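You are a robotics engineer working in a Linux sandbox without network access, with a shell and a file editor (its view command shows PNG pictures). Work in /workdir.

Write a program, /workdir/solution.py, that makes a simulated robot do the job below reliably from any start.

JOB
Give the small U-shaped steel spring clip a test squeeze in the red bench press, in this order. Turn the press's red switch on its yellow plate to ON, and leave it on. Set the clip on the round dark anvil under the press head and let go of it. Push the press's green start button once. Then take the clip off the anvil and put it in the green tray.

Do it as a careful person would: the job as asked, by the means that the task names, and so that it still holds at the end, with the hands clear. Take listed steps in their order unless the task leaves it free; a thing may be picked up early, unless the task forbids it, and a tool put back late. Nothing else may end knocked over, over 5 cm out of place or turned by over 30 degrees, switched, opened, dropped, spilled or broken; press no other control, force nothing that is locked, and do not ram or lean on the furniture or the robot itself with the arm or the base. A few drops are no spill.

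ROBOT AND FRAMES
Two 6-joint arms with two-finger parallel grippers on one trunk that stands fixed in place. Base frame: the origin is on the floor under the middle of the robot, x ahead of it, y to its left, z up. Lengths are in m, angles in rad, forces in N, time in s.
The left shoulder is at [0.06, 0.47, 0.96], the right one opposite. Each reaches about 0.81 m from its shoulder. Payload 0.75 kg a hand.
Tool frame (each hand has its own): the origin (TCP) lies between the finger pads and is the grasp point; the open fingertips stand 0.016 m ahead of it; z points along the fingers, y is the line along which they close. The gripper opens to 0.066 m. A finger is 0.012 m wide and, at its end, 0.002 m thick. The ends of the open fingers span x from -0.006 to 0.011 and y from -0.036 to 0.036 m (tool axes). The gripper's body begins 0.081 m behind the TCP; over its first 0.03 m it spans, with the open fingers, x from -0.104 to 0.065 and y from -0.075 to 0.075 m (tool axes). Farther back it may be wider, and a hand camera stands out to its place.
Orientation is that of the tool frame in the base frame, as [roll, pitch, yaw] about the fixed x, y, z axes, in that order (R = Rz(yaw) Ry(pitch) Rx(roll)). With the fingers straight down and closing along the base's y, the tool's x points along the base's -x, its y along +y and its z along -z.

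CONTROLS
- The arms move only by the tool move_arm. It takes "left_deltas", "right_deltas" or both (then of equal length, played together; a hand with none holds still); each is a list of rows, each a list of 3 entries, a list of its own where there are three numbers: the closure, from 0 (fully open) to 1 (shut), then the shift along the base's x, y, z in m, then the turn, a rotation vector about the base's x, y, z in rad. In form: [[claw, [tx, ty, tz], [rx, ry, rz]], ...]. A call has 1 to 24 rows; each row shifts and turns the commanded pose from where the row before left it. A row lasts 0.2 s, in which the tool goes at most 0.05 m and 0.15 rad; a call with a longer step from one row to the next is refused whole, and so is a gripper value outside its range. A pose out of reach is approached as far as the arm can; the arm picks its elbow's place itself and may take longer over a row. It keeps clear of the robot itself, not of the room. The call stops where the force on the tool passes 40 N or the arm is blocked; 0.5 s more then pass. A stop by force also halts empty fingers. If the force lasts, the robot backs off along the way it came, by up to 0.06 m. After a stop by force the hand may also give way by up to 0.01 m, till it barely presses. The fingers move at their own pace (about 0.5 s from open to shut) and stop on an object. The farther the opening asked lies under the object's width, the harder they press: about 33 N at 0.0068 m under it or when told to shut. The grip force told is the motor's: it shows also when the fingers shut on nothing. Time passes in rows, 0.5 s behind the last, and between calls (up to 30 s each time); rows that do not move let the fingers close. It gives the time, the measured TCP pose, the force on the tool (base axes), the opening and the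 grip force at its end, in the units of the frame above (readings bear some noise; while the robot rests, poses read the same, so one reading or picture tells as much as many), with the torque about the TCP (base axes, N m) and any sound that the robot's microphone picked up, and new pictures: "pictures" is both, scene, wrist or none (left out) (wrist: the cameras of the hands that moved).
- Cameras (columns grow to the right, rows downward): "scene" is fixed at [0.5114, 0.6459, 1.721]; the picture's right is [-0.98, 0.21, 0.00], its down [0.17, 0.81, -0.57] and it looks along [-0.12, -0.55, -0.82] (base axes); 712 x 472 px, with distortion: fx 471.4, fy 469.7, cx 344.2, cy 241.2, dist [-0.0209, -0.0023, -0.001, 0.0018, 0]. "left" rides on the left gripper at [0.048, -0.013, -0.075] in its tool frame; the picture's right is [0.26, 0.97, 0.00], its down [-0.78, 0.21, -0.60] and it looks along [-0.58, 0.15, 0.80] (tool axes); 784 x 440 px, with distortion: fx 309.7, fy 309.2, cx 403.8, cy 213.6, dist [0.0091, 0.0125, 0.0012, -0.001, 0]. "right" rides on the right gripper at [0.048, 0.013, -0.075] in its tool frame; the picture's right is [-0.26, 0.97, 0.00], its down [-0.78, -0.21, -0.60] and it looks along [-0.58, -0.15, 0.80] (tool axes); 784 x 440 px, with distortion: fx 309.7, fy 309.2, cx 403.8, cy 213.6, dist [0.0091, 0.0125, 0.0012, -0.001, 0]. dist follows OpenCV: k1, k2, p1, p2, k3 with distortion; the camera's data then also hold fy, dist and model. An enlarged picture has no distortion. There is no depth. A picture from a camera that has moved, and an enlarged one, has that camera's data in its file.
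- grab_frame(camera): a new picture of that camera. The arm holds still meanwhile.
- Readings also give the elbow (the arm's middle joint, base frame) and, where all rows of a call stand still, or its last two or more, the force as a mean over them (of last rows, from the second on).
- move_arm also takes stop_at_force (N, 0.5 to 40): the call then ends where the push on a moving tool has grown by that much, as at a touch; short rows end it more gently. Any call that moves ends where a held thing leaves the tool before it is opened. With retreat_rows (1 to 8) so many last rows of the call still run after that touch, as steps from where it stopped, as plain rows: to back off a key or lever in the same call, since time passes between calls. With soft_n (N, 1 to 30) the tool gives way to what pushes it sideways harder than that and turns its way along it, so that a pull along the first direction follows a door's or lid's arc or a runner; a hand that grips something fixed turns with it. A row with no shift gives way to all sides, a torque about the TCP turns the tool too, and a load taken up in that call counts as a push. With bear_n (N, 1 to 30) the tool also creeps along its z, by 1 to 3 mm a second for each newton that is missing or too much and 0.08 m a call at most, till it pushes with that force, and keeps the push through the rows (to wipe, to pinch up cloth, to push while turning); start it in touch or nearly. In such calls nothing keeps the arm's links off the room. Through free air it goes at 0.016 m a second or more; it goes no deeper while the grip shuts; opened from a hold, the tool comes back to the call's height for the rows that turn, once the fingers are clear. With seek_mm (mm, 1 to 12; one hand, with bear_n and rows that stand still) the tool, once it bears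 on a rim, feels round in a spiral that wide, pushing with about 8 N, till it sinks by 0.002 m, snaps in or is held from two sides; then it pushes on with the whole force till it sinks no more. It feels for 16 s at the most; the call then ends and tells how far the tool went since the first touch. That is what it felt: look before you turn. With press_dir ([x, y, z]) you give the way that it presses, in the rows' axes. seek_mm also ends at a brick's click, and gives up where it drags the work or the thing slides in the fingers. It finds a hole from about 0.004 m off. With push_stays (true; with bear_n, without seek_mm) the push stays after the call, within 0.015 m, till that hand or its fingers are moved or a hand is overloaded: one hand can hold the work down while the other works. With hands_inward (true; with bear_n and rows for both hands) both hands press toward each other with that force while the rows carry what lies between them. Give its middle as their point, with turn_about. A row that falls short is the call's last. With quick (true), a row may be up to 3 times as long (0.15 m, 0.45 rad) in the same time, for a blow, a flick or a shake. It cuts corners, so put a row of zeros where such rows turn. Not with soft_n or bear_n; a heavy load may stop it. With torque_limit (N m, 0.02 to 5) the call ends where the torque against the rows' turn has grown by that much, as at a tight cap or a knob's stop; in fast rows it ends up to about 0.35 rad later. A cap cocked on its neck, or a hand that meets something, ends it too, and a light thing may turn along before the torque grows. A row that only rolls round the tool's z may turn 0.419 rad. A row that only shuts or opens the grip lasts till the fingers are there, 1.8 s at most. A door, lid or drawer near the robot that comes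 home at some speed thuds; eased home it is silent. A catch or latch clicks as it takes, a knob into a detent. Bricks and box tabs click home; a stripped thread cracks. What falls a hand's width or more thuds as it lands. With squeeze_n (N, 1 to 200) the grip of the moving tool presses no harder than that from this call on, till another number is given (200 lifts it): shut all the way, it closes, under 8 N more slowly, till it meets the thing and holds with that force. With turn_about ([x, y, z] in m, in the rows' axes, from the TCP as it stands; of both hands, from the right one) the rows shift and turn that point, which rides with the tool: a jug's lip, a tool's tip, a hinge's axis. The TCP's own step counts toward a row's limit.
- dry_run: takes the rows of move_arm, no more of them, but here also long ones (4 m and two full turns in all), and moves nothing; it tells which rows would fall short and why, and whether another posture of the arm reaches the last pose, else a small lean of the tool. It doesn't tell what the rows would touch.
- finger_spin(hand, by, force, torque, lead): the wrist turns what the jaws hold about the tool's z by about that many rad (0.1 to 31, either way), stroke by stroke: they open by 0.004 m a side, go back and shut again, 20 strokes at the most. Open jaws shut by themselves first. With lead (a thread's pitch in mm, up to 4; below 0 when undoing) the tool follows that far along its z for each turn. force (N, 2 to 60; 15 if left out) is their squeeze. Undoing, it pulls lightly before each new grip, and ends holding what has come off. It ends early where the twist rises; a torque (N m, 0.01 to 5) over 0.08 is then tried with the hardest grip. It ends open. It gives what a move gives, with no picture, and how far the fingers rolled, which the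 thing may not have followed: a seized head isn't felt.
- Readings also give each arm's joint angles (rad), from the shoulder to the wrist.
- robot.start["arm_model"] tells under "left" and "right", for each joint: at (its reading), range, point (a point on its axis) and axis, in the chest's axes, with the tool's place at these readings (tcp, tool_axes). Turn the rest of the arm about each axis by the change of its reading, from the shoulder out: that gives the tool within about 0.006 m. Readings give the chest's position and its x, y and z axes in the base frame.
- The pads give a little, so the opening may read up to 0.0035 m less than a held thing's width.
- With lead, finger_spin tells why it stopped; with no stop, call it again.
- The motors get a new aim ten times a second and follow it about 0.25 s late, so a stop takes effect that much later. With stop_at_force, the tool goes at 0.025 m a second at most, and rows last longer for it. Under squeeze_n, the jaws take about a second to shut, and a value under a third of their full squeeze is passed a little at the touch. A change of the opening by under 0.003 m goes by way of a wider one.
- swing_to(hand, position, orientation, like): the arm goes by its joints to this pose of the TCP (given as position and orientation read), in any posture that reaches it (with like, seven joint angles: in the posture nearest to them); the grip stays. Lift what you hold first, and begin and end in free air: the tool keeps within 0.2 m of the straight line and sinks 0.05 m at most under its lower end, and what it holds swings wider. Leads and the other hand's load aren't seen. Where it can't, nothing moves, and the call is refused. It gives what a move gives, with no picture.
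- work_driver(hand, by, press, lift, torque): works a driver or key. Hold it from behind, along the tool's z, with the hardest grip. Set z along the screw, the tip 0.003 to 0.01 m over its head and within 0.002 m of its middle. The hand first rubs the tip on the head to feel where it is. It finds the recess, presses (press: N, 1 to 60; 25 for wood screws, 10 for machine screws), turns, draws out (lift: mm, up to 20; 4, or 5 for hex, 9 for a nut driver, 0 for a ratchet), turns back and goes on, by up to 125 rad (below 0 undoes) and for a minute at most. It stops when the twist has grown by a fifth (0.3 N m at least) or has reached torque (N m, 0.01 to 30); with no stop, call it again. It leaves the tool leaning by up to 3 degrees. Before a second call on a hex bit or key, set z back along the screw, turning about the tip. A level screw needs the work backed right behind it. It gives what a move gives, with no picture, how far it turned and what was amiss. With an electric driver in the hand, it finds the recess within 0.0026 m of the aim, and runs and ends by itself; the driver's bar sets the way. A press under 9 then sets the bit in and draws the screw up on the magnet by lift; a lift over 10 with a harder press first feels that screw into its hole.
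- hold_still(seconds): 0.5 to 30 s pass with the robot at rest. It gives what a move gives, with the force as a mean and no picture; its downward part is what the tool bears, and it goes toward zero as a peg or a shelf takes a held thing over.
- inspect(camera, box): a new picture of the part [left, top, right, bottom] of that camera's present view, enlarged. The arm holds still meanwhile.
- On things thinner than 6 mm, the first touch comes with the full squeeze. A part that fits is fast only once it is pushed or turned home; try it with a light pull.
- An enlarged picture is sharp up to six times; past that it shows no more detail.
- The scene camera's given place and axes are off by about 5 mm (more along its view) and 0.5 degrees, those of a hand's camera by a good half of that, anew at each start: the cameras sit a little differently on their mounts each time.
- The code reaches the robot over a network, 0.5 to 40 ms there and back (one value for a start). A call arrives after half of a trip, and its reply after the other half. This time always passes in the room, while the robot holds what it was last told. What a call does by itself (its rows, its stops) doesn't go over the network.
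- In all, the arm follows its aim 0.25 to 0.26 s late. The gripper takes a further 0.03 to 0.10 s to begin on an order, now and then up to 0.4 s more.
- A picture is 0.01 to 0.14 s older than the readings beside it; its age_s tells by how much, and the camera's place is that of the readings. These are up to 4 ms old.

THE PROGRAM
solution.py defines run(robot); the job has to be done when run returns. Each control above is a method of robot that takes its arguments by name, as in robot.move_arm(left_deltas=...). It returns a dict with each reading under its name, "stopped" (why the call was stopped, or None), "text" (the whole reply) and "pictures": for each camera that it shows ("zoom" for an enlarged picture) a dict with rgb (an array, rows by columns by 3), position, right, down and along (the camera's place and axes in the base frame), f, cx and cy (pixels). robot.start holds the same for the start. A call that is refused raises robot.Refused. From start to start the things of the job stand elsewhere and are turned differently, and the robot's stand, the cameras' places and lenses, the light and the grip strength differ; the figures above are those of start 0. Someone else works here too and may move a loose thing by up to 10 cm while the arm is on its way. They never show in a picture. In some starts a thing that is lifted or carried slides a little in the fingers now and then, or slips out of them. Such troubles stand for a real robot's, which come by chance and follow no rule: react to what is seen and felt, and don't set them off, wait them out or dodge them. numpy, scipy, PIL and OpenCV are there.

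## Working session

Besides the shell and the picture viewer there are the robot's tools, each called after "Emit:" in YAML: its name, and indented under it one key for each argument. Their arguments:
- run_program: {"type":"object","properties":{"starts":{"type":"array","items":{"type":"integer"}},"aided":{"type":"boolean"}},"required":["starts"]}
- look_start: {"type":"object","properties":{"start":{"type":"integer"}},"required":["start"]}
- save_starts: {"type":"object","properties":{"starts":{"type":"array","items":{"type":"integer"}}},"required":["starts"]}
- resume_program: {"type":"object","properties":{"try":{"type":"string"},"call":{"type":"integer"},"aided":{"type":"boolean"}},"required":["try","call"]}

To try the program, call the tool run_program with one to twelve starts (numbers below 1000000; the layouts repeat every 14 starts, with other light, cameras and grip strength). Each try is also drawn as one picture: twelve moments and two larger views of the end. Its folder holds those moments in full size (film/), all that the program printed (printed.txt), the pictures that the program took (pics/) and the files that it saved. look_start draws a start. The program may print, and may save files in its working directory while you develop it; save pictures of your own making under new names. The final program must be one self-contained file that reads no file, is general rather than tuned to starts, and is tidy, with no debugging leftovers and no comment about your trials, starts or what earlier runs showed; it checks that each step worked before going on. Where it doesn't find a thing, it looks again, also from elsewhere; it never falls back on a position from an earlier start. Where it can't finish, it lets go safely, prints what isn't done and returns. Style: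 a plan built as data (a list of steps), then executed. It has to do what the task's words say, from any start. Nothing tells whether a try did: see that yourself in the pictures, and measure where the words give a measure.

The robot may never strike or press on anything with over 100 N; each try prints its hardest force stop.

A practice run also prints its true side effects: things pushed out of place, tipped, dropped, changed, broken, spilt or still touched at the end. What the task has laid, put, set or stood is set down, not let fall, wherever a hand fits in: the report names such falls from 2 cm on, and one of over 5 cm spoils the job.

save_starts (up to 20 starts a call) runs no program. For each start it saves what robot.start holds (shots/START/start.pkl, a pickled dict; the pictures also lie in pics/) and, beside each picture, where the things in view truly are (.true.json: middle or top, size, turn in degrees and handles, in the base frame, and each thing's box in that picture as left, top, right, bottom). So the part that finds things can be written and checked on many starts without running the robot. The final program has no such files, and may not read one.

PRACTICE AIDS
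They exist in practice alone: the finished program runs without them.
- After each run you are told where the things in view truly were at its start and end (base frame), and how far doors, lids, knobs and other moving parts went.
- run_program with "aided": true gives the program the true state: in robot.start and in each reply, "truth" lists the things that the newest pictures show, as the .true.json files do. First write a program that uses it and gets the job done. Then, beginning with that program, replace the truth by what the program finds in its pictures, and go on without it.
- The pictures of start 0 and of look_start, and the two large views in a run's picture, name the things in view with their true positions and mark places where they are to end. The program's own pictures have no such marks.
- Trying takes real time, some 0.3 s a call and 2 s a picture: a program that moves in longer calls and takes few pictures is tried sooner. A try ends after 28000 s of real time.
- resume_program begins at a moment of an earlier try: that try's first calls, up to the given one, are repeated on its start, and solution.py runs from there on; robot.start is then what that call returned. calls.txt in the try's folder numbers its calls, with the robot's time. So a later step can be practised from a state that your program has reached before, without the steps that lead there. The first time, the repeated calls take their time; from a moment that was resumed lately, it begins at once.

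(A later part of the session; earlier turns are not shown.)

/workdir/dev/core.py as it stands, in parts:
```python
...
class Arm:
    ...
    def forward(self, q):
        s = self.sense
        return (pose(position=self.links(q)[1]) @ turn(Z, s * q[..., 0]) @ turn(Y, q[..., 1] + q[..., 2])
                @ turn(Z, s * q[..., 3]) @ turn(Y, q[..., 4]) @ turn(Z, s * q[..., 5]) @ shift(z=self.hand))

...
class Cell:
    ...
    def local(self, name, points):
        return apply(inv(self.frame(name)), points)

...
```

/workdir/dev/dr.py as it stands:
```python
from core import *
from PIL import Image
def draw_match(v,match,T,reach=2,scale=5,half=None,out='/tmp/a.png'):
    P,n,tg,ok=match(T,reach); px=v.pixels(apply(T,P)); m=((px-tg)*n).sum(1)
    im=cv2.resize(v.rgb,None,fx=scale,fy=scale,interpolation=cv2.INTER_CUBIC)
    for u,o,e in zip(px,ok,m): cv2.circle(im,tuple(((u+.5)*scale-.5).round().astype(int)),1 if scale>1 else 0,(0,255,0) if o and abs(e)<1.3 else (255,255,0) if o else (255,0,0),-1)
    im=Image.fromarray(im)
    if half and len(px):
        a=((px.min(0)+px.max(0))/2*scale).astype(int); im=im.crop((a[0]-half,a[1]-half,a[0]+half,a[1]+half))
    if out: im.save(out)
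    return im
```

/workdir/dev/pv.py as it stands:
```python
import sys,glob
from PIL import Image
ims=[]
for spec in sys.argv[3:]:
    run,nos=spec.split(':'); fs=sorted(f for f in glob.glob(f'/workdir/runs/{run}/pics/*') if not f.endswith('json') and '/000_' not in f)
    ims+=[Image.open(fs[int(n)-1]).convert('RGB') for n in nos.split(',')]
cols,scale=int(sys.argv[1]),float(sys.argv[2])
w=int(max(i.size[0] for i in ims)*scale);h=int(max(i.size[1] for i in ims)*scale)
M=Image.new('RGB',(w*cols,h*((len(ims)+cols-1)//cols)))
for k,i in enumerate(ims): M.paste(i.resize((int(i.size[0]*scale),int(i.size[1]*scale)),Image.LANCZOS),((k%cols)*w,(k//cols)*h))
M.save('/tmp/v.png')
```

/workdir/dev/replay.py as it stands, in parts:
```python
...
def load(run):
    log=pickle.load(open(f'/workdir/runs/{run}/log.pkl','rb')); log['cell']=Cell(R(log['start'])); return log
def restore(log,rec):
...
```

View /workdir/runs/030_start102/film.png

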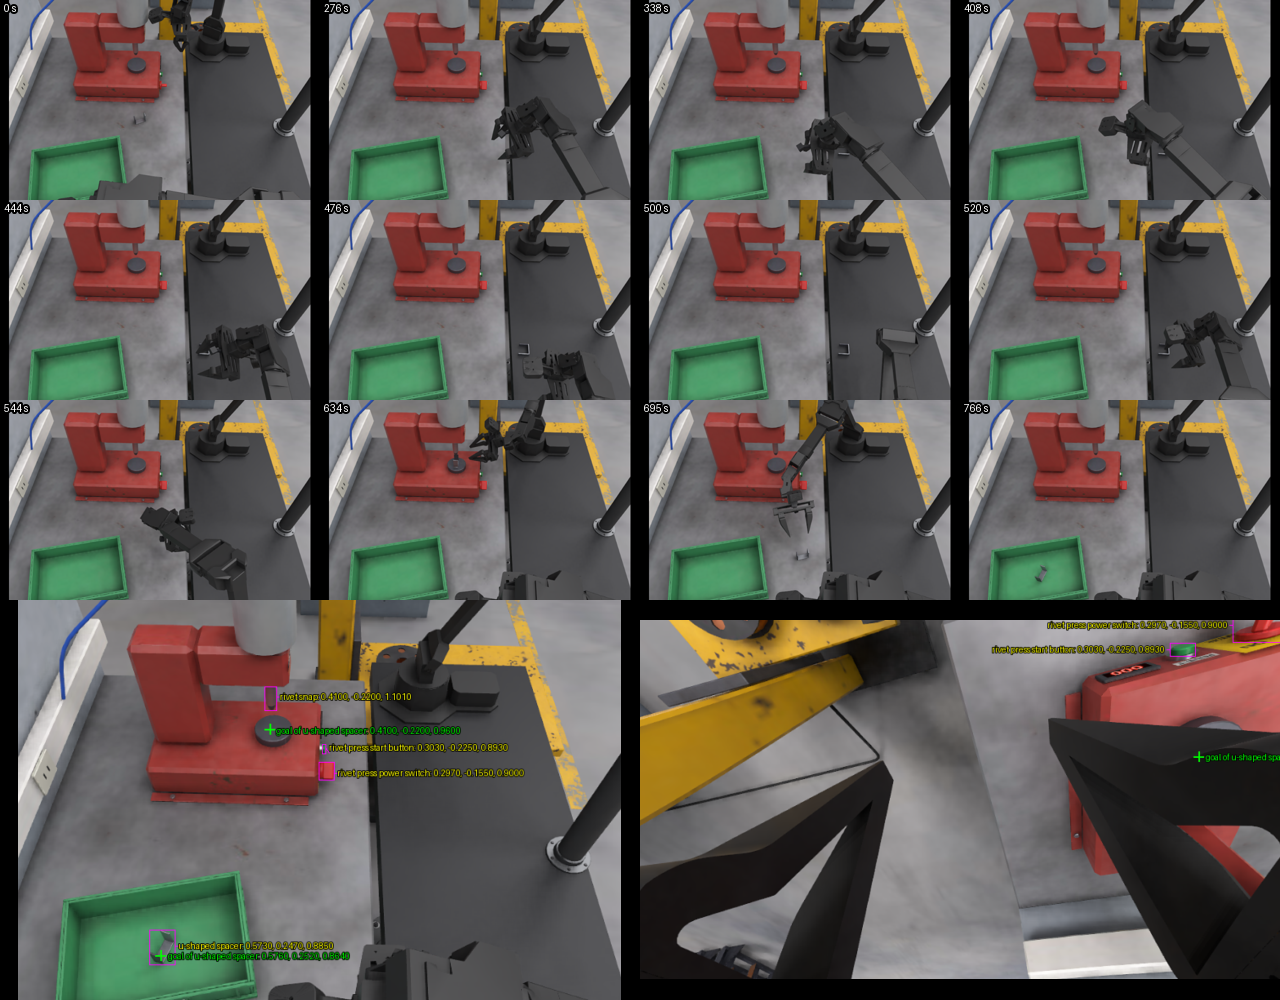

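```bash
cd /workdir; cat > dev/t36.py <<'E'
from replay import *
np.set_printoptions(precision=3)
run=sys.argv[1]; log=load(run); c,v,arm=restore(log,log['recs'][-1])
for m in log['moves']:
    if int(sys.argv[2])<=m['n']<=int(sys.argv[3]):
        arm=c.arms[m['side']=='right']; f=lambda q:c.local('press',[arm.forward(q+c.belief[arm.side])[:3,3]])[0]
        print(m['n'],m['side'],f(m['r0']),'->',f(m['r1']))
for r in log['recs']:
    t=r['truth'].get('u-shaped spacer')
    if t and r['no'] in map(int,sys.argv[4:]): print(r['no'],r['kind'],t['centre'],t.get('tilt'))
E
python3 dev/t36.py 030_start102 66 73 18 21 23 26 28 35 40; sed -n '/c68 /,/c74 /p' runs/030_start102/log.txt | cut -c1-260; grep -E "clip #.* True|PLAN" runs/030_start102/log.txt | cut -c1-170 | sed -n 8,18p; python3 - <<'E'
import json
j=json.load(open('/workdir/runs/030_start102/pics/'+sorted(f for f in __import__('os').listdir('/workdir/runs/030_start102/pics') if f.endswith('json') and not f.startswith('000'))[17])); print(j['position'])
E
python3 dev/pv.py 3 0.6 030_start102:19,20,21,24,25,26
```

```text
67 right [-0.108  0.344 -0.046] -> [-0.117  0.369 -0.063]
69 right [-0.116  0.37  -0.063] -> [-0.119  0.37   0.006]
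18 press [0.289, 0.154, 0.881] 0
18 clip [0.289, 0.154, 0.881] 0
21 clip [0.133, 0.117, 0.842] 90
23 clip [0.133, 0.117, 0.842] 90
26 clip [0.133, 0.117, 0.842] 90
28 clip [0.133, 0.117, 0.842] 90
35 clip [0.133, 0.117, 0.842] 90
40 clip [0.133, 0.117, 0.842] 90
 301 c68  115.3      move_arm r 2 claw 1.00 w 43.0 F [ -9.7 -18.5   4. ] 
 309 c69  118.1      move_arm r 11 claw 1.00 w 43.0 F [-0.4 -0.8 -9.2] 
 309 c69  118.1 == put
 309 c69  118.1 travel right (0.34,-0.22,1.03) h-1 d25 q[ 69  -9 130 -76  61 112]
 319 c70  121.7      move_arm r 6 claw 1.00 w 0.0 F [-3.9 -4.  -1.8] {'stopped': 'stopped in row 6 (right hand): the held thing left the tool; the commanded pose is now the measured one', 'heard': 'thud', 'stopped in row 6 (right hand)': 'the held thing left t
 319 c70  121.7 PRINT Trouble, trying to set the clip on the anvil: the right arm was stopped in row 6 (right hand): the held thing left the tool; the commanded pose is now the measured one.
 319 c70  121.7 == recover
 322 c71  122.6      move_arm r 2 claw 1.00 w 0.0 F [-2.  -3.4 -1.3] 
 325 c72  124.0      move_arm r 2 claw 0.00 w 65.4 F [3.4 3.8 1.4] 
 325 c72  124.0 ===== set the clip on the anvil
 327 c73  124.0 tray [575.9 251.1  12.7] ['0.84/91'] t1.5
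 327 c73  124.0 == locate_clip
 331 c75  124.0 clip #21 None False q 0.09 0.47 123 rest 0  t1.1
 338 c77  124.0 clip #23 None False q 0.05 0.42 196 rest 0  t1.5
 342 c78  124.0 == look_by_hand
 343 c78  124.0 travel right (0.24,-0.47,1.17) h0 d90 q[  0 -29  96   0 113   0]
 352 c79  130.5      move_arm r 12 claw 0.00 w 65.4 F [ 9.3 14.4  7.6] 
 362 c80  134.4      move_arm r 16 claw 0.00 w 65.4 F [ 6.2 11.2  8.6] 
 371 c81  138.1      move_arm r 16 claw 0.00 w 65.4 F [3.8 5.3 7. ] 
 376 c82  140.1      move_arm r 7 claw 0.00 w 65.4 F [-0.8  1.6  5. ] 
 376 c82  140.1   settled [0.4 3.1 1. ] [-1.1  0.9 -0.2]
 376 c82  140.1 travel left (0.16,0.27,1.04) h-15 d80 q[ 70 -29 122  -8  82  56]
 383 c83  142.9      move_arm l 10 claw 0.00 w 65.9 F [ 1.9 -2.4  7. ] 
 383 c83  142.9   settled [-0.2 -1.5 -2.9] [ 0.   0.6 -0.2]
 386 c84  142.9 press #25 False ['0.00/0'] moved [0. 0. 0.] [0. 0. 0.] dq [ 1.4  0.1  0.6 -4.6 -1.8 -0. ] lens [-2.5 -2.1  2.3] t0.1
 392 c85  142.9 clip #26 left False q -0.10 0.33 147 rest 0  t2.8
 401 c87  142.9 clip #28 None False q 0.10 0.49 115 rest 0  t2.0
 409 c89  142.9 clip #30 None False q 0.12 0.51 114 rest 0  t1.2
 416 c91  142.9 clip #32 None False q 0.12 0.49 135 rest 0  t1.2
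 420 c92  142.9 == look_by_hand
 420 c92  142.9 travel left (0.24,0.47,1.17) h0 d90 q[  0 -29  96   0 113   0]
 427 c93  152.7      move_arm l 10 claw 0.00 w 65.9 F [-2.  -1.3 -9.7] 
 427 c93  152.7   settled [-6.7  1.4  5.3] [ 0.7 -1.4  0.5]
 427 c93  152.7 travel right (0.13,0.02,1.02) h15 d70 q[ 89  24  67 -19  84  76]
 433 c94  155.0      move_arm r 7 claw 0.00 w 65.4 F [7.9 5.5 8.4] 
 439 c95  157.5      move_arm r 10 claw 0.00 w 65.4 F [  0.3 -13.9  -8.4] 
 443 c96  159.1      move_arm r 5 claw 0.00 w 65.4 F [ -0.9 -19.5  -6.2] 
 443 c96  159.1   settled [-1.6  3.1  3.5] [ 0. -0.  0.]
 446 c97  159.1 press #34 True ['0.95/88'] moved [-0.6  1.   1.2] [0.3 0.1 0.2] dq [-0.7 -0.5  0.4  1.2  1.3  2.4] lens [-0.3  0.7 -1.5] t0.1
 450 c98  159.1 clip #35 right False q -0.21 0.29 187 rest 0  t2.1
 457 c100 159.1 clip #37 None False q 0.00 0.40 125 rest 0  t1.4
 461 c101 159.1 == look_by_hand
 461 c101 159.1 travel right (0.24,-0.47,1.17) h0 d90 q[  0 -29  96   0 113   0]
 467 c102 165.2      move_arm r 5 claw 0.00 w 65.4 F [-0.5 16.3  8. ] 
 472 c103 167.7      move_arm r 10 claw 0.00 w 65.4 F [5.4 6.7 9.1] 
 477 c104 169.6      move_arm r 7 claw 0.00 w 65.4 F [-5.4  2.1 -4.5] 
 477 c104 169.6   settled [ 2.3  0.  -2.4] [-1.2  0.8 -0. ]
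 477 c104 169.6 travel left (0.19,0.43,1.02) h-15 d70 q[ 21 -58 141  -2  77   6]
 481 c105 171.6      move_arm l 6 claw 0.00 w 65.9 F [ 3.7 -3.6  8.5] 
 481 c105 171.6   settled [ 1.4 -2.4 -2.4] [ 0.   0.9 -0. ]
 484 c106 171.6 press #39 False ['0.00/0'] moved [0. 0. 0.] [0. 0. 0.] dq [ 1.4  0.1  0.6 -4.6 -1.8  0. ] lens [-2.5 -2.1  2.3] t0.1
 488 c107 171.6 clip #40 left False q -0.06 0.35 133 rest 0  t2.9
 499 c109 171.6 clip #42 None False q -0.20 0.29 179 rest 0  t2.2
 508 c111 171.6 clip #44 None False q -0.02 0.39 165 rest 0  t2.2
 512 c112 171.6 == look_by_hand
 512 c112 171.6 travel left (0.19,0.12,1.04) h-15 d80 q[74  0 95 -9 81 60]
 518 c113 182.1      move_arm l 11 claw 0.00 w 65.9 F [-3.6 13.7 -8.8] 
 518 c113 182.1   settled [ 1.2 -0.5  6.6] [-1.   0.4  0.1]
 520 c114 182.1 press #46 True ['1.00/55'] moved [-0.9  0.3 -0.4] [ 0.1  0.2 -0. ] dq [ 1.5  0.1  0.7 -4.5 -1.7 -0. ] lens [-2.5 -2.1  2.3] t0.1
 524 c115 182.1 clip #47 left False q -0.21 0.24 132 rest 0  t2.2
 524 c115 182.1 PRINT Trouble, trying to set the clip on the anvil: the clip is not to be seen.
 524 c115 182.1 == recover
 524 c115 182.1 ===== set the clip on the anvil
 530 c116 182.1 tray [575.6 250.8  12.7] ['0.88/96'] t6.3
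 530 c116 182.1 == locate_clip
 534 c118 182.1 clip #50 None False q 0.09 0.48 122 rest 0  t1.2
 542 c120 182.1 clip #52 None False q -0.09 0.35 178 rest 0  t1.4
 549 c122 182.1 clip #54 None False q 0.11 0.49 121 rest 0  t1.4
 557 c124 182.1 clip #56 None False q 0.04 0.42 180 rest 0  t1.6
 562 c125 182.1 == look_by_hand
 562 c125 182.1 travel left (0.13,0.12,1.02) h0 d70 q[ 90  -1 101 -20  80  94]
 567 c126 192.8      move_arm l 5 claw 0.00 w 65.9 F [  1.6 -16.3   2.7] 
 567 c126 192.8   settled [-0.1  2.7 -0.6] [-0.1 -0.1  0.4]
 569 c127 192.8 press #58 False ['0.00/0'] moved [0. 0. 0.] [0. 0. 0.] dq [ 1.5  0.1  0.7 -4.5 -1.7 -0. ] lens [-2.5 -2.1  2.3] t0.1
 573 c128 192.8 clip #59 left False q -0.15 0.29 141 rest 0  t2.4
 583 c130 192.8 clip #61 None False q -0.16 0.27 123 rest 0  t1.4
 590 c132 192.8 clip #63 None False q 0.02 0.42 115 rest 0  t1.6
 595 c133 192.8 == look_by_hand
 595 c133 192.8 travel left (0.19,0.36,1.04) h-15 d80 q[ 46 -42 129  -5  84  31]
 603 c134 201.6      move_arm l 9 claw 0.00 w 65.9 F [ 5.8 -6.9  6.2] 
 603 c134 201.6   settled [ 2.6  2.2 -0.9] [ 0.8  0.4 -0.5]
 605 c135 201.6 press #65 False ['0.00/0'] moved [0. 0. 0.] [0. 0. 0.] dq [ 1.5  0.1  0.7 -4.5 -1.7 -0. ] lens [-2.5 -2.1  2.3] t0.1
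 609 c136 201.6 clip #66 left False q -0.06 0.35 125 rest 0  t2.6
 618 c138 201.6 clip #68 None False q -0.01 0.39 140 rest 0  t2.0
 624 c140 201.6 clip #70 None False q -0.03 0.38 191 rest 0  t0.9
 626 c141 201.6 == look_by_hand
 626 c141 201.6 travel left (0.31,0.18,1.07) h15 d70 q[  59   -1   90  -19   85 -105]
 634 c142 213.3      move_arm l 24 claw 0.00 w 65.9 F [-7.2 12.3 -9.8] 
 634 c142 213.3   settled [-4.3 -3.6  5.5] [-1.3 -2.1 -0.6]
 636 c143 213.3 press #72 False ['0.92/25'] moved [0. 0. 0.] [0. 0. 0.] dq [ 1.5  0.1  0.7 -4.5 -1.7 -0. ] lens [-2.5 -2.1  2.3] t0.0
 639 c144 213.3 clip #73 left False q -0.10 0.31 113 rest 0  t1.8
 645 c145 213.3 == look_by_hand
 646 c145 213.3 travel left (0.28,0.42,1.04) h-15 d80 q[ 13 -31 123   0  78  -2]
 660 c146 221.2      move_arm l 24 claw 0.00 w 65.9 F [ 9.4 -2.6  7.4] 
 660 c146 221.2   settled [ 1.1  0.1 -1.3] [-0.2  2.   0.3]
 661 c147 221.2 press #75 False ['0.00/0'] moved [0. 0. 0.] [0. 0. 0.] dq [ 1.5  0.1  0.7 -4.5 -1.7 -0. ] lens [-2.5 -2.1  2.3] t0.1
 665 c148 221.2 clip #76 left False q -0.11 0.31 125 rest 0  t1.3
 665 c148 221.2 PRINT Trouble, trying to set the clip on the anvil: the clip is not to be seen.
 665 c148 221.2 == recover
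 665 c148 221.2 ===== set the clip on the anvil
 669 c149 221.2 tray [576.  250.8  12.7] ['1.00/88'] t4.7
 669 c149 221.2 == locate_clip
 673 c151 221.2 clip #79 None False q 0.07 0.46 111 rest 0  t0.8
 679 c153 221.2 clip #81 None False q -0.03 0.39 179 rest 0  t0.9
 682 c154 221.2 == look_by_hand
 683 c154 221.2 travel left (0.16,0.24,1.02) h0 d70 q[ 83 -23 123 -20  78  87]
 691 c155 228.0      move_arm l 12 claw 0.00 w 65.9 F [-0.9 10.3 -8.5] 
 691 c155 228.0   settled [-2.2 -0.   1.8] [-0.9  0.2  0. ]
 692 c156 228.0 press #83 False ['0.00/0'] moved [0. 0. 0.] [0. 0. 0.] dq [ 1.5  0.1  0.7 -4.5 -1.7  0. ] lens [-2.5 -2.1  2.3] t0.1
 696 c157 228.0 clip #84 left False q 0.06 0.45 120 rest 0  t1.6
 703 c159 228.0 clip #86 None False q 0.15 0.48 182 rest 0  t1.1
 710 c161 228.0 clip #88 None False q 0.08 0.47 124 rest 0  t0.9
 719 c163 228.0 clip #90 None False q -0.20 0.28 160 rest 0  t1.1
 726 c165 228.0 clip #92 None False q 0.07 0.46 115 rest 0  t0.8
 729 c166 228.0 == look_by_hand
 729 c166 228.0 travel left (0.18,0.43,1.02) h-30 d70 q[  5 -62 142   8  82 -25]
 740 c167 238.1      move_arm l 15 claw 0.00 w 65.9 F [ 5.6 -1.6  7.8] 
 740 c167 238.1   settled [ 0.4  2.6 -2.3] [ 0.7  0.7 -0.2]
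 742 c168 238.1 press #94 False ['0.91/11'] moved [0. 0. 0.] [0. 0. 0.] dq [ 1.5  0.1  0.7 -4.5 -1.7  0. ] lens [-2.5 -2.1  2.3] t0.0
 746 c169 238.1 clip #95 left False q 0.08 0.44 202 rest 0  t2.2
 752 c170 238.1 == look_by_hand
 752 c170 238.1 travel left (0.24,0.47,1.17) h0 d90 q[  0 -29  96   0 113   0]
 757 c171 242.5      move_arm l 6 claw 0.00 w 65.9 F [ -6.3  -1.4 -12.2] 
 757 c171 242.5   settled [-0.8  0.5  0.7] [ 0.4 -0.1 -0. ]
 757 c171 242.5 travel right (0.20,-0.01,1.02) h45 d70 q[ 78  12  85 -12  67  36]
 763 c172 244.7      move_arm r 7 claw 0.00 w 65.4 F [7.2 5.9 9.2] 
 768 c173 246.8      move_arm r 8 claw 0.00 w 65.4 F [ -2.1 -12.8  -7.8] 
 771 c174 248.3      move_arm r 5 claw 0.00 w 65.4 F [ -4.6 -15.8  -4.2] 
 771 c174 248.3   settled [-1.1  6.4  5.4] [ 0.1 -0.   0.6]
 773 c175 248.3 press #97 True ['0.86/93'] moved [-0.2 -0.5  0.4] [-0.1  0.   0.1] dq [-0.7 -0.6  0.4  1.2  1.5  2.3] lens [-0.4  0.7 -1.3] t0.0
 776 c176 248.3 clip #98 right False q 0.13 0.49 136 rest 0  t1.7
 783 c178 248.3 clip #100 None False q -0.08 0.35 160 rest 0  t1.5
 789 c180 248.3 clip #102 None False q -0.20 0.30 199 rest 0  t1.1
 792 c181 248.3 == look_by_hand
 792 c181 248.3 travel right (0.24,-0.47,1.17) h0 d90 q[  0 -29  96   0 113   0]
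 797 c182 255.1      move_arm r 5 claw 0.00 w 65.4 F [ 3.7 14.8  7.1] 
 803 c183 257.2      move_arm r 8 claw 0.00 w 65.4 F [4.  6.7 9.3] 
 807 c184 259.1      move_arm r 7 claw 0.00 w 65.4 F [-1.7 -0.2  3.6] 
 807 c184 259.1   settled [-1.3  3.5  1.4] [-1.   0.5  0.2]
 807 c184 259.1 travel left (0.25,0.39,0.99) h0 d60 q[ 41 -45 145 -23  59  49]
 810 c185 261.4      move_arm l 8 claw 0.00 w 65.9 F [ 7.4 -5.5  6.5] 
 810 c185 261.4   settled [ 0.1 -4.5 -1.1] [-1.2  0.1  0.1]
 812 c186 261.4 press #104 False ['0.00/0'] moved [0. 0. 0.] [0. 0. 0.] dq [ 1.5  0.1  0.7 -4.5 -1.7  0. ] lens [-2.5 -2.1  2.3] t0.1
 815 c187 261.4 clip #105 left False q -0.07 0.34 120 rest 0  t1.4
 815 c187 261.4 PRINT Trouble, trying to set the clip on the anvil: the clip is not to be seen.
 815 c187 261.4 == recover
 815 c187 261.4 ===== set the clip on the anvil
 819 c188 261.4 tray [575.6 250.7  12.7] ['1.00/96'] t3.9
 819 c188 261.4 == locate_clip
 822 c190 261.4 clip #108 None False q 0.11 0.50 111 rest 0  t0.7
 827 c192 261.4 clip #110 None False q -0.03 0.38 180 rest 0  t0.9
 832 c194 261.4 clip #112 None False q 0.14 0.48 182 rest 0  t0.8
 835 c195 261.4 == look_by_hand
 835 c195 261.4 travel left (0.24,0.23,1.07) h15 d60 q[ 72 -15 109 -30  85 -90]
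 844 c196 269.6      move_arm l 14 claw 0.00 w 65.9 F [-3.3  9.  -8.4] 
 850 c197 272.7      move_arm l 13 claw 0.00 w 65.9 F [-3.2 10.4 -8.9] 
 850 c197 272.7   settled [-3.2  2.2  5.4] [-0.7 -1.5 -0.4]
 852 c198 272.7 press #114 False ['0.88/24'] moved [0. 0. 0.] [0. 0. 0.] dq [ 1.5  0.1  0.7 -4.5 -1.7  0. ] lens [-2.5 -2.1  2.2] t0.1
 855 c199 272.7 clip #115 left False q 0.23 0.60 119 rest 0  t1.5
 861 c201 272.7 clip #117 None False q 0.07 0.44 190 rest 0  t1.2
 865 c202 272.7 == look_by_hand
 865 c202 272.7 travel left (0.28,0.06,1.07) h15 d70 q[ 71  19  64 -20  95 -97]
 870 c203 277.9      move_arm l 6 claw 0.00 w 65.9 F [ -7.6  19.1 -10.9] 
 870 c203 277.9   settled [1.2 0.9 3.5] [-1.  0. -0.]
 872 c204 277.9 press #119 True ['0.93/44'] moved [ 1. -3. -1.] [-0.4 -0.3 -0.2] dq [ 1.6  0.4  0.5 -4.6 -2.3  0.1] lens [-2.5 -2.1  2.2] t0.0
 875 c205 277.9 clip #120 left False q 0.17 0.57 100 rest 0  t1.3
 882 c207 277.9 clip #122 None True q 0.44 0.62 201 rest 1 err [ 2.7 15.6 27. ] yaw 46.0 (true [-277.  337. -118.] -47.0 tilt 90) t0.9
 886 c208 277.9 clip #123 None False q 0.38 0.59 199 rest 1  t0.8
 891 c210 277.9 clip #125 None False q 0.05 0.43 197 rest 1  t1.1
 895 c211 277.9 == look_by_hand
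 895 c211 277.9 travel left (0.16,0.39,1.02) h0 d70 q[ 69 -55 140 -19  88  69]
 906 c212 286.3      move_arm l 14 claw 0.00 w 65.9 F [  3.2 -11.2   8.7] 
 914 c213 289.4      move_arm l 13 claw 0.00 w 65.9 F [ 2.2 -5.4  7.8] 
 914 c213 289.4   settled [ 0.5  1.8 -0.4] [1.9 1.7 0.4]
 916 c214 289.4 press #127 False ['0.00/0'] moved [0. 0. 0.] [0. 0. 0.] dq [ 1.6  0.4  0.5 -4.6 -2.3  0.1] lens [-2.5 -2.1  2.2] t0.1
 921 c215 289.4 clip #128 left False q 0.02 0.41 147 rest 1  t3.5
 934 c217 289.4 clip #130 None False q -0.03 0.38 156 rest 1  t2.1
 943 c219 289.4 clip #132 None False q -0.11 0.33 158 rest 1  t1.9
 949 c220 289.4 == look_by_hand
 949 c220 289.4 travel left (0.30,0.19,1.02) h-30 d70 q[ 54  -9 111  -9  61  28]
 956 c221 300.1      move_arm l 8 claw 0.00 w 65.9 F [-9.4  9.1 -4.4] 
 956 c221 300.1   settled [-8.1 -7.3  4.1] [-0.5 -0.4 -0.6]
 958 c222 300.1 press #134 True ['0.96/57'] moved [-0.6  0.9 -1.4] [0.1 0.1 0.1] dq [ 1.6  0.3  0.8 -4.6 -2.4  0.2] lens [-2.5 -2.1  2.2] t0.1
 961 c223 300.1 clip #135 left False q -0.01 0.40 159 rest 1  t1.7
 961 c223 300.1 PRINT Trouble, trying to set the clip on the anvil: the clip is not to be seen.
 961 c223 300.1 == recover
 961 c223 300.1 ===== set the clip on the anvil
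 966 c224 300.1 tray [575.7 250.7  12.8] ['1.00/96'] t5.0
 966 c224 300.1 == locate_clip
 970 c226 300.1 clip #138 None False q 0.09 0.48 114 rest 1  t0.9
 974 c227 300.1 == look_by_hand
 974 c227 300.1 travel left (0.24,0.47,1.17) h0 d90 q[  0 -29  96   0 113   0]
 983 c228 306.3      move_arm l 11 claw 0.00 w 65.9 F [ 0.2 -1.5 -9.5] 
 983 c228 306.3   settled [ 0.6  1.3 -2.1] [0.3 1.2 0.1]
 983 c228 306.3 travel right (0.14,0.03,1.04) h30 d80 q[84 27 55 -8 91 53]
 989 c229 308.5      move_arm r 6 claw 0.00 w 65.4 F [8.1 5.5 8.7] 
 993 c230 310.6      move_arm r 8 claw 0.00 w 65.4 F [  0.4 -13.6 -13.2] 
 996 c231 312.7      move_arm r 8 claw 0.00 w 65.4 F [ -3.1 -21.2  -7.3] 
 996 c231 312.7   settled [0.1 5.8 3.6] [ 0.5 -0.4  0.6]
 998 c232 312.7 press #140 True ['0.87/71'] moved [0.1 0.3 0.6] [ 0.2 -0.1 -0.1] dq [-0.6 -0.7  0.4  1.1  1.4  2.5] lens [-0.3  0.6 -1. ] t0.1
1002 c233 312.7 clip #141 right False q -0.09 0.34 149 rest 1  t2.0
1009 c235 312.7 clip #143 None False q 0.11 0.50 106 rest 1  t1.2
1014 c237 312.7 clip #145 None False q -0.03 0.37 111 rest 1  t1.1
1020 c239 312.7 clip #147 None False q 0.05 0.44 116 rest 1  t1.1
1023 c240 312.7 == look_by_hand
1024 c240 312.7 travel right (0.24,-0.47,1.17) h0 d90 q[  0 -29  96   0 113   0]
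1032 c241 321.6      move_arm r 8 claw 0.00 w 65.4 F [ 1.8 14.4 10.9] 
< truncated lines 218-461 >
...3 travel right (0.30,-0.00,0.93) h-17 d25 q[ 82  44  70 -64  88 116]
1956 c424 599.8      move_arm r 6 claw 0.00 w 65.4 F [6.6 5.2 9.8] 
1964 c425 604.3      move_arm r 20 claw 0.00 w 65.4 F [0.5 2.3 5.8] 
1967 c426 606.5      move_arm r 8 claw 0.00 w 65.4 F [ -4.2 -19.6   2.9] 
1969 c427 607.5      move_arm r 2 claw 0.00 w 65.4 F [ 0.8 -1.3 -8. ] 
1969 c427 607.5   settled [-0.3 -1.3 -0.7] [-0.3  0.   0.3]
1971 c428 607.5 press #283 True ['0.74/238'] moved [ 0.3  0.  -1.9] [ 0.1 -0.1 -0.3] dq [-0.6 -0.1  0.4  1.   1.2  2.9] lens [-0.3  0.7 -1. ] t0.1
1972 c428 607.5 clip #283 right True q 0.55 0.69 190 rest 0 err [ 1.5 -1.   0. ] yaw -1.4 (true [-37. 195. -79.] -16.0 tilt 0) t1.2
1979 c429 610.8      move_arm r 7 claw 0.00 w 65.4 F [ 1.7 13.5 -1. ] 
1979 c429 610.8   settled [ 0.8  2.8 -1.2] [-0.1 -0.2  0.1]
1981 c430 610.8 press #284 True ['0.79/203'] moved [-0.   0.4 -0. ] [ 0.  -0.1  0. ] dq [-0.6 -0.1  0.2  1.   1.2  2.9] lens [-0.3  0.7 -1.1] t0.1
1982 c430 610.8 clip #284 right True q 0.86 0.86 186 rest 0 err [-0.5  0.7  0. ] yaw -1.4 (true [-37. 195. -79.] -16.0 tilt 0) t1.1
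1987 c431 613.8      move_arm r 5 claw 0.00 w 65.4 F [-3.2 -7.7  5.3] 
1987 c431 613.8   settled [0.6 1.8 0.4] [ 0.2 -0.3  0.3]
1991 c432 615.4      move_arm r 2 claw 1.00 w 43.1 F [-2.4 -5.2  3.2] 
1999 c433 618.1      move_arm r 11 claw 1.00 w 43.1 F [ 1.5 -0.7 -9.1] 
1999 c433 618.1 == put
1999 c433 618.1 travel right (0.34,-0.22,1.03) h-1 d25 q[ 69  -9 130 -76  61 112]
2007 c434 620.9      move_arm r 9 claw 1.00 w 43.1 F [ 1.8 16.  -1.6] 
2012 c435 622.8      move_arm r 7 claw 1.00 w 43.1 F [ 3.3 13.7 -0.9] 
2012 c435 622.8   settled [ 3.6  1.5 -1.9] [-0.8 -0.6 -0.4]
2015 c436 622.8 held #285 True q 0.76 0.92 145 slid [1.7 0.1 1. ] [-0.  -5.1 -0. ] t0.5
2015 c436 622.8 press #285 True ['0.89/234'] moved [ 0.3 -1.7 -0.5] [-0.   0.  -0.2] dq [-0.6 -0.3  0.3  1.1  1.3  3. ] lens [-0.3  0.7 -1.1] t0.1
2023 c437 625.6      move_arm r 8 claw 1.00 w 43.1 F [-7.9 -9.6 -0.1] 
2023 c437 625.6   settled [1.9 2.2 3.9] [ 0.2 -0.3  0.3]
2025 c438 625.6 held #286 True q 0.77 0.93 147 slid [-0.  -0.1  0.2] [ 0.  -0.3  0. ] t0.4
2026 c438 625.6 press #286 True ['0.86/285'] moved [-0.2 -0.2 -0.2] [-0.1 -0.   0. ] dq [-0.6 -0.3  0.4  1.   1.3  2.9] lens [-0.3  0.7 -1.1] t0.1
2032 c439 627.7      move_arm r 5 claw 1.00 w 43.1 F [-8.5 -9.1  0.2] 
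2032 c439 627.7   settled [0.6 0.6 2.3] [ 0.4 -0.5 -0.5]
2035 c440 628.8      move_arm r 2 claw 1.00 w 43.1 F [1.8 0.6 9.8] 
2035 c440 628.8    touch err [ 0.   0.6 -0.1  0.3  0.2  0.3] [ 0.2 -0.2 -3.4] {'er switch': 90.0, 'rt button': -0.0, 'ivet snap': 0.0}
2037 c441 629.9      move_arm r 2 claw 0.00 w 66.0 F [ 1.2 -0.5  5.8] 
2043 c442 632.8      move_arm r 12 claw 0.00 w 66.0 F [ 6.  12.9 -2.2] 
2045 c443 632.8 press #287 True ['0.89/408'] moved [ 0.2  0.  -0.1] [-0.   0.   0.1] dq [-0.7 -0.3  0.4  1.   1.2  2.9] lens [-0.3  0.4 -0.1] t0.1
2047 c443 632.8 clip #287 right True q 0.55 0.71 180 rest 0 err [2.4 0.4 0. ] yaw -1.1 (true [ 1.  0. 21.] 1.0 tilt 0) t1.2
2050 c444 632.8 tray [574.7 250.4  12.8] ['1.00/93'] t4.0
2050 c444 632.8 ===== push the start button
2051 c444 632.8 travel right (0.21,-0.23,0.94) h-1 d30 q[ 95  -3 140 -65  72 135]
2053 c445 635.6      move_arm r 2 claw 0.00 w 66.0 F [ 3.  13.5 -0.4] 
2056 c446 636.9      move_arm r 4 claw 0.00 w 66.0 F [2.2 1.7 4.6] 
2056 c446 636.9   settled [ 0.6  3.4 -1.7] [-0.1  0.2  0.6]
2058 c447 636.9 press #289 True ['0.77/438'] moved [-0.7  1.8 -0.2] [0.2 0.1 0.2] dq [-0.6 -0.2  0.2  0.9  1.   2.9] lens [-0.2  0.4 -0.3] t0.1
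2058 c447 636.9 switch #289 44 true 90.0
2058 c447 636.9 ram gap 1.00 true 0.0
2061 c448 638.6      move_arm r 2 claw 1.00 w 0.0 F [ 0.  -4.2  2.9] 
2068 c449 641.5      move_arm r 12 claw 1.00 w 0.0 F [-2.5  2.3  6.9] 
2070 c450 642.5      move_arm r 2 claw 1.00 w 0.0 F [ -2.5 -10.9   2.6] 
2071 c451 643.2      move_arm r 1 claw 1.00 w 0.0 F [  0.1 -11.2   3.2] 
2071 c451 643.2   settled [0.9 0.  1.1] [ 0.2 -0.1  0. ]
2074 c452 644.4      move_arm r 3 claw 1.00 w 0.0 F [-15.  -12.5   6.2] {'heard': 'click'}
2074 c452 644.4    touch err [-1.   0.2 -0.2 -0.9  0.   0.3] [ 5.4 -0.6  1.2] {'er switch': 90.0, 'rt button': 0.004, 'ivet snap': 0.0}
2077 c453 645.7      move_arm r 4 claw 1.00 w 0.0 F [ 3.1  1.2 -9. ] 
2080 c454 647.0      move_arm r 2 claw 0.00 w 65.9 F [ 2.4 -0.2 -6.8] 
2082 c455 647.0 press #290 True ['0.76/453'] moved [-0.5 -0.1 -0.2] [ 0.  0. -0.] dq [-0.6 -0.1  0.2  0.9  1.1  3. ] lens [-0.2  0.6 -0.7] t0.2
2082 c455 647.0 ram gap 1.00 true 0.0
2082 c455 647.0 ===== wait for the ram to rise
2094 c456 653.9      hold_still r 0 claw 0.00 w 65.9 F [ 1.2  2.4 -4.3] 
2096 c457 653.9 press #291 True ['0.76/454'] moved [-0.2 -0.  -0.2] [ 0.  0. -0.] dq [-0.5 -0.1  0.2  1.   1.1  3. ] lens [-0.2  0.6 -0.8] t0.3
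2096 c457 653.9 ram gap 1.00 true 0.0
2096 c457 653.9 ===== put the clip in the tray
2098 c458 653.9 tray [574.9 250.9  12.8] ['1.00/93'] t2.4
2104 c458 653.9 PLAN right w44 (0.40,-0.22,0.99) h-1 d25 q[ 57   0 127 -87  50 119] -> (0.29,0.15,0.89) h105 d25 q[  58   48   70   83   42 -105] tot 11.5 t6.0
2104 c458 653.9 == pick
2104 c458 653.9 travel right (0.34,-0.22,1.03) h-1 d25 q[ 69  -9 130 -77  60 112]
2114 c459 659.3      move_arm r 3 claw 0.00 w 65.9 F [-0.4  1.3 -8.8] 
2116 c460 660.2      move_arm r 2 claw 0.00 w 65.9 F [ -5.4 -11.7  -0.9] 
2116 c460 660.2   settled [3.1 0.4 3.3] [-0.5 -0.7 -0.5]
2118 c461 660.2 press #293 True ['0.90/429'] moved [-0.1 -1.6  0.3] [-0.2 -0.1 -0.1] dq [-0.6 -0.3  0.3  1.   1.2  2.8] lens [-0.3  0.7 -1. ] t0.2
2120 c461 660.2 clip #293 right True q 0.65 0.73 195 rest 0 err [0.4 0.4 0. ] yaw -1.2 (true [ 1.  0. 21.] 1.0 tilt 0) t1.9
2128 c462 663.6      move_arm r 6 claw 0.00 w 65.9 F [-7.9 -9.6  0.9] 
2128 c462 663.6   settled [-1.4  0.7  2.3] [-0.1 -0.6 -0.1]
2130 c463 663.6 press #294 True ['0.89/400'] moved [ 0.  -0.1  0.1] [-0. -0.  0.] dq [-0.6 -0.3  0.3  0.9  1.2  2.8] lens [-0.3  0.7 -1.1] t0.1
2132 c463 663.6 clip #294 right True q 0.73 0.80 182 rest 0 err [0.6 0.4 0. ] yaw -0.6 (true [ 1.  0. 21.] 1.0 tilt 0) t2.2
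2138 c464 666.7      move_arm r 5 claw 0.00 w 65.9 F [-6.7 -7.6  0.9] 
2138 c464 666.7   settled [1.2 0.8 0.7] [ 0.6 -0.1  0.1]
2141 c465 667.8      move_arm r 2 claw 1.00 w 42.8 F [ -8.6 -10.1  -0.1] 
2150 c466 670.8      move_arm r 12 claw 1.00 w 42.8 F [ 7.7 11.3 -2.2] 
2150 c466 670.8 == put
2150 c466 670.8 travel right (0.31,0.09,0.93) h105 d25 q[  53   37   84   83   46 -109]
2158 c467 673.2      move_arm r 4 claw 1.00 w 42.8 F [ 5.9 12.6 -0.6] 
2173 c468 678.0      move_arm r 21 claw 1.00 w 42.8 F [ -6.8 -11.6  -3.2] 
2188 c469 682.7      move_arm r 21 claw 1.00 w 42.8 F [-11.  -14.6  -0.5] 
2193 c470 684.4      move_arm r 6 claw 1.00 w 42.8 F [3.6 2.1 5. ] 
2193 c470 684.4   settled [ 0.4  2.  -1.3] [-0.3 -0.4  0.2]
2195 c471 684.4 held #295 True q 0.72 0.90 144 slid [-0.  -0.1 -0.2] [ 0.  -4.3  0. ] t0.4
2195 c471 684.4 press #295 False ['0.00/0'] moved [0. 0. 0.] [0. 0. 0.] dq [-0.6 -0.3  0.3  0.9  1.2  2.8] lens [-0.3  0.7 -1.1] t0.0
2204 c472 687.3      move_arm r 9 claw 1.00 w 42.8 F [-11.3 -17.5   2.1] 
2204 c472 687.3   settled [-1.   0.8  2.9] [-0.1  0.3 -0.1]
2206 c473 687.3 held #296 True q 0.65 0.85 143 slid [ 0.1  0.1 -0.3] [0.  0.2 0. ] t0.4
2206 c473 687.3 press #296 False ['0.00/0'] moved [0. 0. 0.] [0. 0. 0.] dq [-0.6 -0.3  0.3  0.9  1.2  2.8] lens [-0.3  0.7 -1.1] t0.0
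2211 c474 689.2      move_arm r 4 claw 1.00 w 42.8 F [-10.4 -19.4   3.3] 
2211 c474 689.2   settled [1.3 0.7 0.7] [ 0.3  0.3 -0.1]
2215 c475 690.1      move_arm r 2 claw 1.00 w 42.8 F [ -8.2 -12.8   3.9] 
2215 c475 690.1    touch err [-0.1  0.1  0.2  0.1 -0.1 -0.3] [ 0.4 -1.  -2.9] {'er switch': 90.0, 'rt button': -0.0, 'ivet snap': 0.0}
2217 c476 691.2      move_arm r 2 claw 0.00 w 65.9 F [-11.5 -17.8   4.4] 
2224 c477 694.2      move_arm r 12 claw 0.00 w 65.9 F [11.7 19.4 -4.8] 
2226 c478 694.2 press #297 False ['0.00/0'] moved [0. 0. 0.] [0. 0. 0.] dq [-0.6 -0.3  0.3  0.9  1.2  2.8] lens [-0.3  0.7 -1. ] t0.0
2226 c478 694.2 clip #297 right True q 0.76 0.84 171 rest 0 err [1.3 1.7 0. ] yaw -0.6 (true [-120.  381.  -79.] 106.0 tilt 0) t0.8
2230 c479 694.2 tray [575.  251.1  12.8] ['1.00/93'] t3.5
2231 c479 694.2 PLAN left w44 (0.29,0.16,0.90) h-75 d75 q[ 50   5 118   9  43 -31] -> (0.58,0.25,0.90) h-17 d75 q[24 35 71 -2 60  7] tot 0.2 t0.8
2231 c479 694.2 == pick
2231 c479 694.2 travel right (0.24,-0.47,1.17) h0 d90 q[  0 -29  96   0 113   0]
2236 c480 697.4      move_arm r 2 claw 0.00 w 65.9 F [ 9.5 15.9 -4.6] 
2245 c481 701.8      move_arm r 19 claw 0.00 w 65.9 F [ 8.3 12.7  5.1] 
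2254 c482 706.1      move_arm r 19 claw 0.00 w 65.9 F [ 5.3  8.5 10.2] 
2258 c483 708.0      move_arm r 7 claw 0.00 w 65.9 F [0.2 0.6 6.3] 
2258 c483 708.0   settled [ 1.5 -1.9  1.4] [-0.6  0.6  0.4]
2258 c483 708.0 travel left (0.29,0.18,0.97) h-75 d75 q[ 49  -4 113   8  57 -30]
2266 c484 711.4      move_arm l 13 claw 0.00 w 65.9 F [ 2.1 -1.4  7. ] 
2268 c485 712.4      move_arm l 2 claw 0.00 w 65.9 F [-0.1  1.1 -9.3] 
2268 c485 712.4   settled [-0.6 -0.1  1. ] [-0.1  0.1  0. ]
2270 c486 712.4 press #299 True ['0.95/152'] moved [ 4.4  2.1 -0.4] [ 0.1 -0.7  0.6] dq [ 1.6 -0.   1.  -4.7 -2.   0.3] lens [-2.5 -2.2  2.4] t0.1
2272 c486 712.4 clip #299 left True q 0.64 0.77 171 rest 0 err [0.9 3.9 0. ] yaw -0.3 (true [-120.  381.  -79.] 106.0 tilt 0) t1.2
2278 c487 715.5      move_arm l 6 claw 0.00 w 65.9 F [ 2.5 -1.3  8.1] 
2278 c487 715.5   settled [ 0.6  0.4 -0.7] [ 0.1 -0.   0.5]
2279 c488 715.5 press #300 True ['0.98/135'] moved [ 0.4  0.3 -0.2] [-0.1  0.   0.1] dq [ 1.5 -0.1  1.  -4.7 -2.1  0.2] lens [-2.5 -2.2  2.4] t0.1
2281 c488 715.5 clip #300 left True q 0.85 0.88 176 rest 0 err [1.1 4.1 0. ] yaw 0.2 (true [-120.  381.  -79.] 106.0 tilt 0) t1.2
2287 c489 718.7      move_arm l 6 claw 0.00 w 65.9 F [ 3.8 -0.9  6.5] 
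2287 c489 718.7   settled [ 0.5 -0.9  0.4] [ 0.3  0.1 -0.1]
2291 c490 720.3      move_arm l 2 claw 1.00 w 42.9 F [-3.3  4.   4.2] 
2300 c491 723.1      move_arm l 11 claw 1.00 w 42.9 F [-1.6  0.6 -9.9] 
2300 c491 723.1 == put
2300 c491 723.1 travel left (0.56,0.26,0.97) h-17 d75 q[24 27 69 -2 68  7]
2305 c492 724.7      move_arm l 3 claw 1.00 w 42.9 F [ -0.1   1.3 -10.4] 
2316 c493 728.2      move_arm l 15 claw 1.00 w 42.9 F [-20.5   9.3  -6.4] 
2319 c494 729.1      move_arm l 2 claw 1.00 w 42.9 F [ -2.7  -0.3 -10.1] 
2319 c494 729.1   settled [-1.3 -1.5 -2.9] [-0.2  0.4 -0.1]
2322 c495 729.1 find tray #301 True [580.4 229.8  12.8] t1.2
2322 c495 729.1 tray [580.4 229.8  12.8] ['0.00/43'] t3.3
2328 c496 729.1 held #302 True q 0.74 0.96 132 slid [-0.   0.  -1.3] [-0.  -1.4  0. ] t0.5
2328 c496 729.1 press #302 False ['0.00/0'] moved [0. 0. 0.] [0. 0. 0.] dq [ 1.4 -0.1  1.  -4.7 -2.   0.2] lens [-2.5 -2.2  2.4] t0.1
2336 c497 733.5      move_arm l 8 claw 1.00 w 42.9 F [-19.3   6.7  -1.8] 
2336 c497 733.5   settled [0.7 0.4 2.4] [ 0.1 -0.2  0.2]
2338 c498 733.5 held #303 True q 0.71 0.90 142 slid [-1.6  0.1 -1. ] [-0.   4.9  0. ] t0.5
2338 c498 733.5 press #303 False ['0.00/0'] moved [0. 0. 0.] [0. 0. 0.] dq [ 1.4 -0.1  1.  -4.7 -2.   0.2] lens [-2.5 -2.2  2.4] t0.0
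2344 c499 735.7      move_arm l 6 claw 1.00 w 42.9 F [ 6.1 -1.1  6.3] 
2344 c499 735.7   settled [-1.2 -0.7 -1.4] [-0.3  0.  -0.3]
2346 c500 736.6      move_arm l 2 claw 1.00 w 42.9 F [11.5 -4.8 12.7] 
2346 c500 736.6    touch err [-0.   0.1  0.2  0.1  0.1  0.1] [-1.4  0.6 -2.6] {'er switch': 90.0, 'rt button': -0.0, 'ivet snap': 0.0}
2349 c501 737.8      move_arm l 2 claw 0.00 w 65.8 F [ 2.7 -2.   5.7] 
2355 c502 740.7      move_arm l 12 claw 0.00 w 65.8 F [-3.5  1.1 -8.8] 
2357 c503 740.7 press #304 False ['0.00/0'] moved [0. 0. 0.] [0. 0. 0.] dq [ 1.4 -0.1  1.  -4.7 -2.   0.2] lens [-2.5 -2.1  2.2] t0.1
2358 c503 740.7 clip #304 left True q 0.74 0.82 175 rest 0 err [2.6 6.6 0. ] yaw -0.2 (true [163. 467. -75.] 163.0 tilt 0) t0.9
2361 c504 740.7 tray [580.4 229.7  12.8] ['0.88/42'] t3.6
2361 c504 740.7 ===== see that the switch is still ON
2362 c504 740.7 travel left (0.24,0.47,1.17) h0 d90 q[  0 -29  96   0 113   0]
2370 c505 745.8      move_arm l 14 claw 0.00 w 65.8 F [ 8.1 -1.9  9.9] 
2370 c505 745.8   settled [ 1.9  0.8 -5.6] [-0.2  1.1 -0.3]
2370 c505 745.8 travel right (0.22,-0.11,0.96) h-10 d45 q[ 86  12 106 -46  75 -65]
2374 c506 747.2      move_arm r 2 claw 0.00 w 65.9 F [7.3 1.  9.4] 
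2381 c507 750.5      move_arm r 14 claw 0.00 w 65.9 F [0.4 0.4 6.4] 
2388 c508 753.6      move_arm r 13 claw 0.00 w 65.9 F [0.4 1.4 6.1] 
2392 c509 755.1      move_arm r 5 claw 0.00 w 65.9 F [ -2.3 -13.5   0.3] 
2394 c510 756.1      move_arm r 2 claw 0.00 w 65.9 F [ -2.1 -14.5  -1.8] 
2394 c510 756.1   settled [-1.3 -0.1 -0.4] [0.  0.1 0.1]
2396 c511 756.1 press #306 True ['0.96/137'] moved [-0.3 -1.3 -0.1] [-0.   0.3 -0. ] dq [-0.7 -0.6  0.5  1.1  1.2  2.7] lens [-0.3  0.7 -1.1] t0.1
2396 c511 756.1 switch #306 44 true 90.0
2396 c511 756.1 travel right (0.24,-0.47,1.17) h0 d90 q[  0 -29  96   0 113   0]
2402 c512 758.5      move_arm r 5 claw 0.00 w 65.9 F [ 1.1 13.6  2.7] 
2409 c513 761.8      move_arm r 14 claw 0.00 w 65.9 F [ 1.5  1.3 -8.4] 
2416 c514 764.9      move_arm r 13 claw 0.00 w 65.9 F [ 3.   1.6 -7. ] 
2418 c515 765.8      move_arm r 2 claw 0.00 w 65.9 F [ -7.8   1.6 -10.6] 
2418 c515 765.8   settled [ 0.6  0.8 -0.2] [ 0.1 -0.2  0.3]
2418 c515 765.8 PRINT Not done: the squeeze (the button clicked, but the ram was not seen to come down).
2418 c515 765.8 end cpu 292 thread 292
 283 c64  108.1 clip #17 right True q 0.91 0.87 191 rest 0 err [1.7 1.6 0. ] yaw -0.6 (true [-121.  374.  -79.] 106.0 tilt 0) t1.2
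 292 c66  111.2 clip #18 right True q 0.84 0.85 187 rest 0 err [1.5 1.4 0. ] yaw -0.7 (true [-121.  374.  -79.] 106.0 tilt 0) t1.3
 882 c207 277.9 clip #122 None True q 0.44 0.62 201 rest 1 err [ 2.7 15.6 27. ] yaw 46.0 (true [-277.  337. -118.] -47.0 tilt 90) t0.9
1146 c261 355.2 clip #162 left True q 0.36 0.59 190 rest 2 err [ 7.9  2.6 27. ] yaw -135.9 (true [-277.  337. -118.] -45.0 tilt 90) t2.4
1152 c262 355.2 clip #163 left True q 0.80 0.83 186 rest 2 err [11.9  5.2 27. ] yaw -133.5 (true [-277.  337. -118.] -47.0 tilt 90) t1.3
1154 c262 355.2 PLAN left w44 (0.16,0.12,0.87) h179 d45 q[ 56  27 102  36  83  40] -> (0.36,-0.02,0.89) h-15 d45 q[ 70  34  84 -53  46  88] tot 7.6 t1.4
1366 c309 417.9 clip #201 None True q 0.30 0.55 199 rest 1 err [ 3.1 15.2 27. ] yaw 45.9 (true [-277.  337. -118.] -47.0 tilt 90) t1.1
1418 c322 439.2 clip #209 left True q 0.27 0.65 106 rest 5 err [ 49.4 110.4  36.1] yaw -132.4 (true [-277.  337. -118.] -47.0 tilt 90) t1.6
1559 c356 483.1 clip #237 left True q 0.29 0.71 95 rest 3 err [50.8 22.4 39.8] yaw -132.9 (true [-277.  337. -118.] -47.0 tilt 90) t2.3
1751 c392 533.7 clip #267 left True q 0.54 0.69 187 rest 1 err [17.2 -0.5 27. ] yaw 45.5 (true [-277.  337. -118.] -47.0 tilt 90) t3.8
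1760 c393 533.7 clip #268 left True q 0.75 0.79 190 rest 1 err [ 7.6  5.3 27. ] yaw 46.0 (true [-277.  337. -118.] -47.0 tilt 90) t1.8
[0.311, 0.0386, 0.8951]
```

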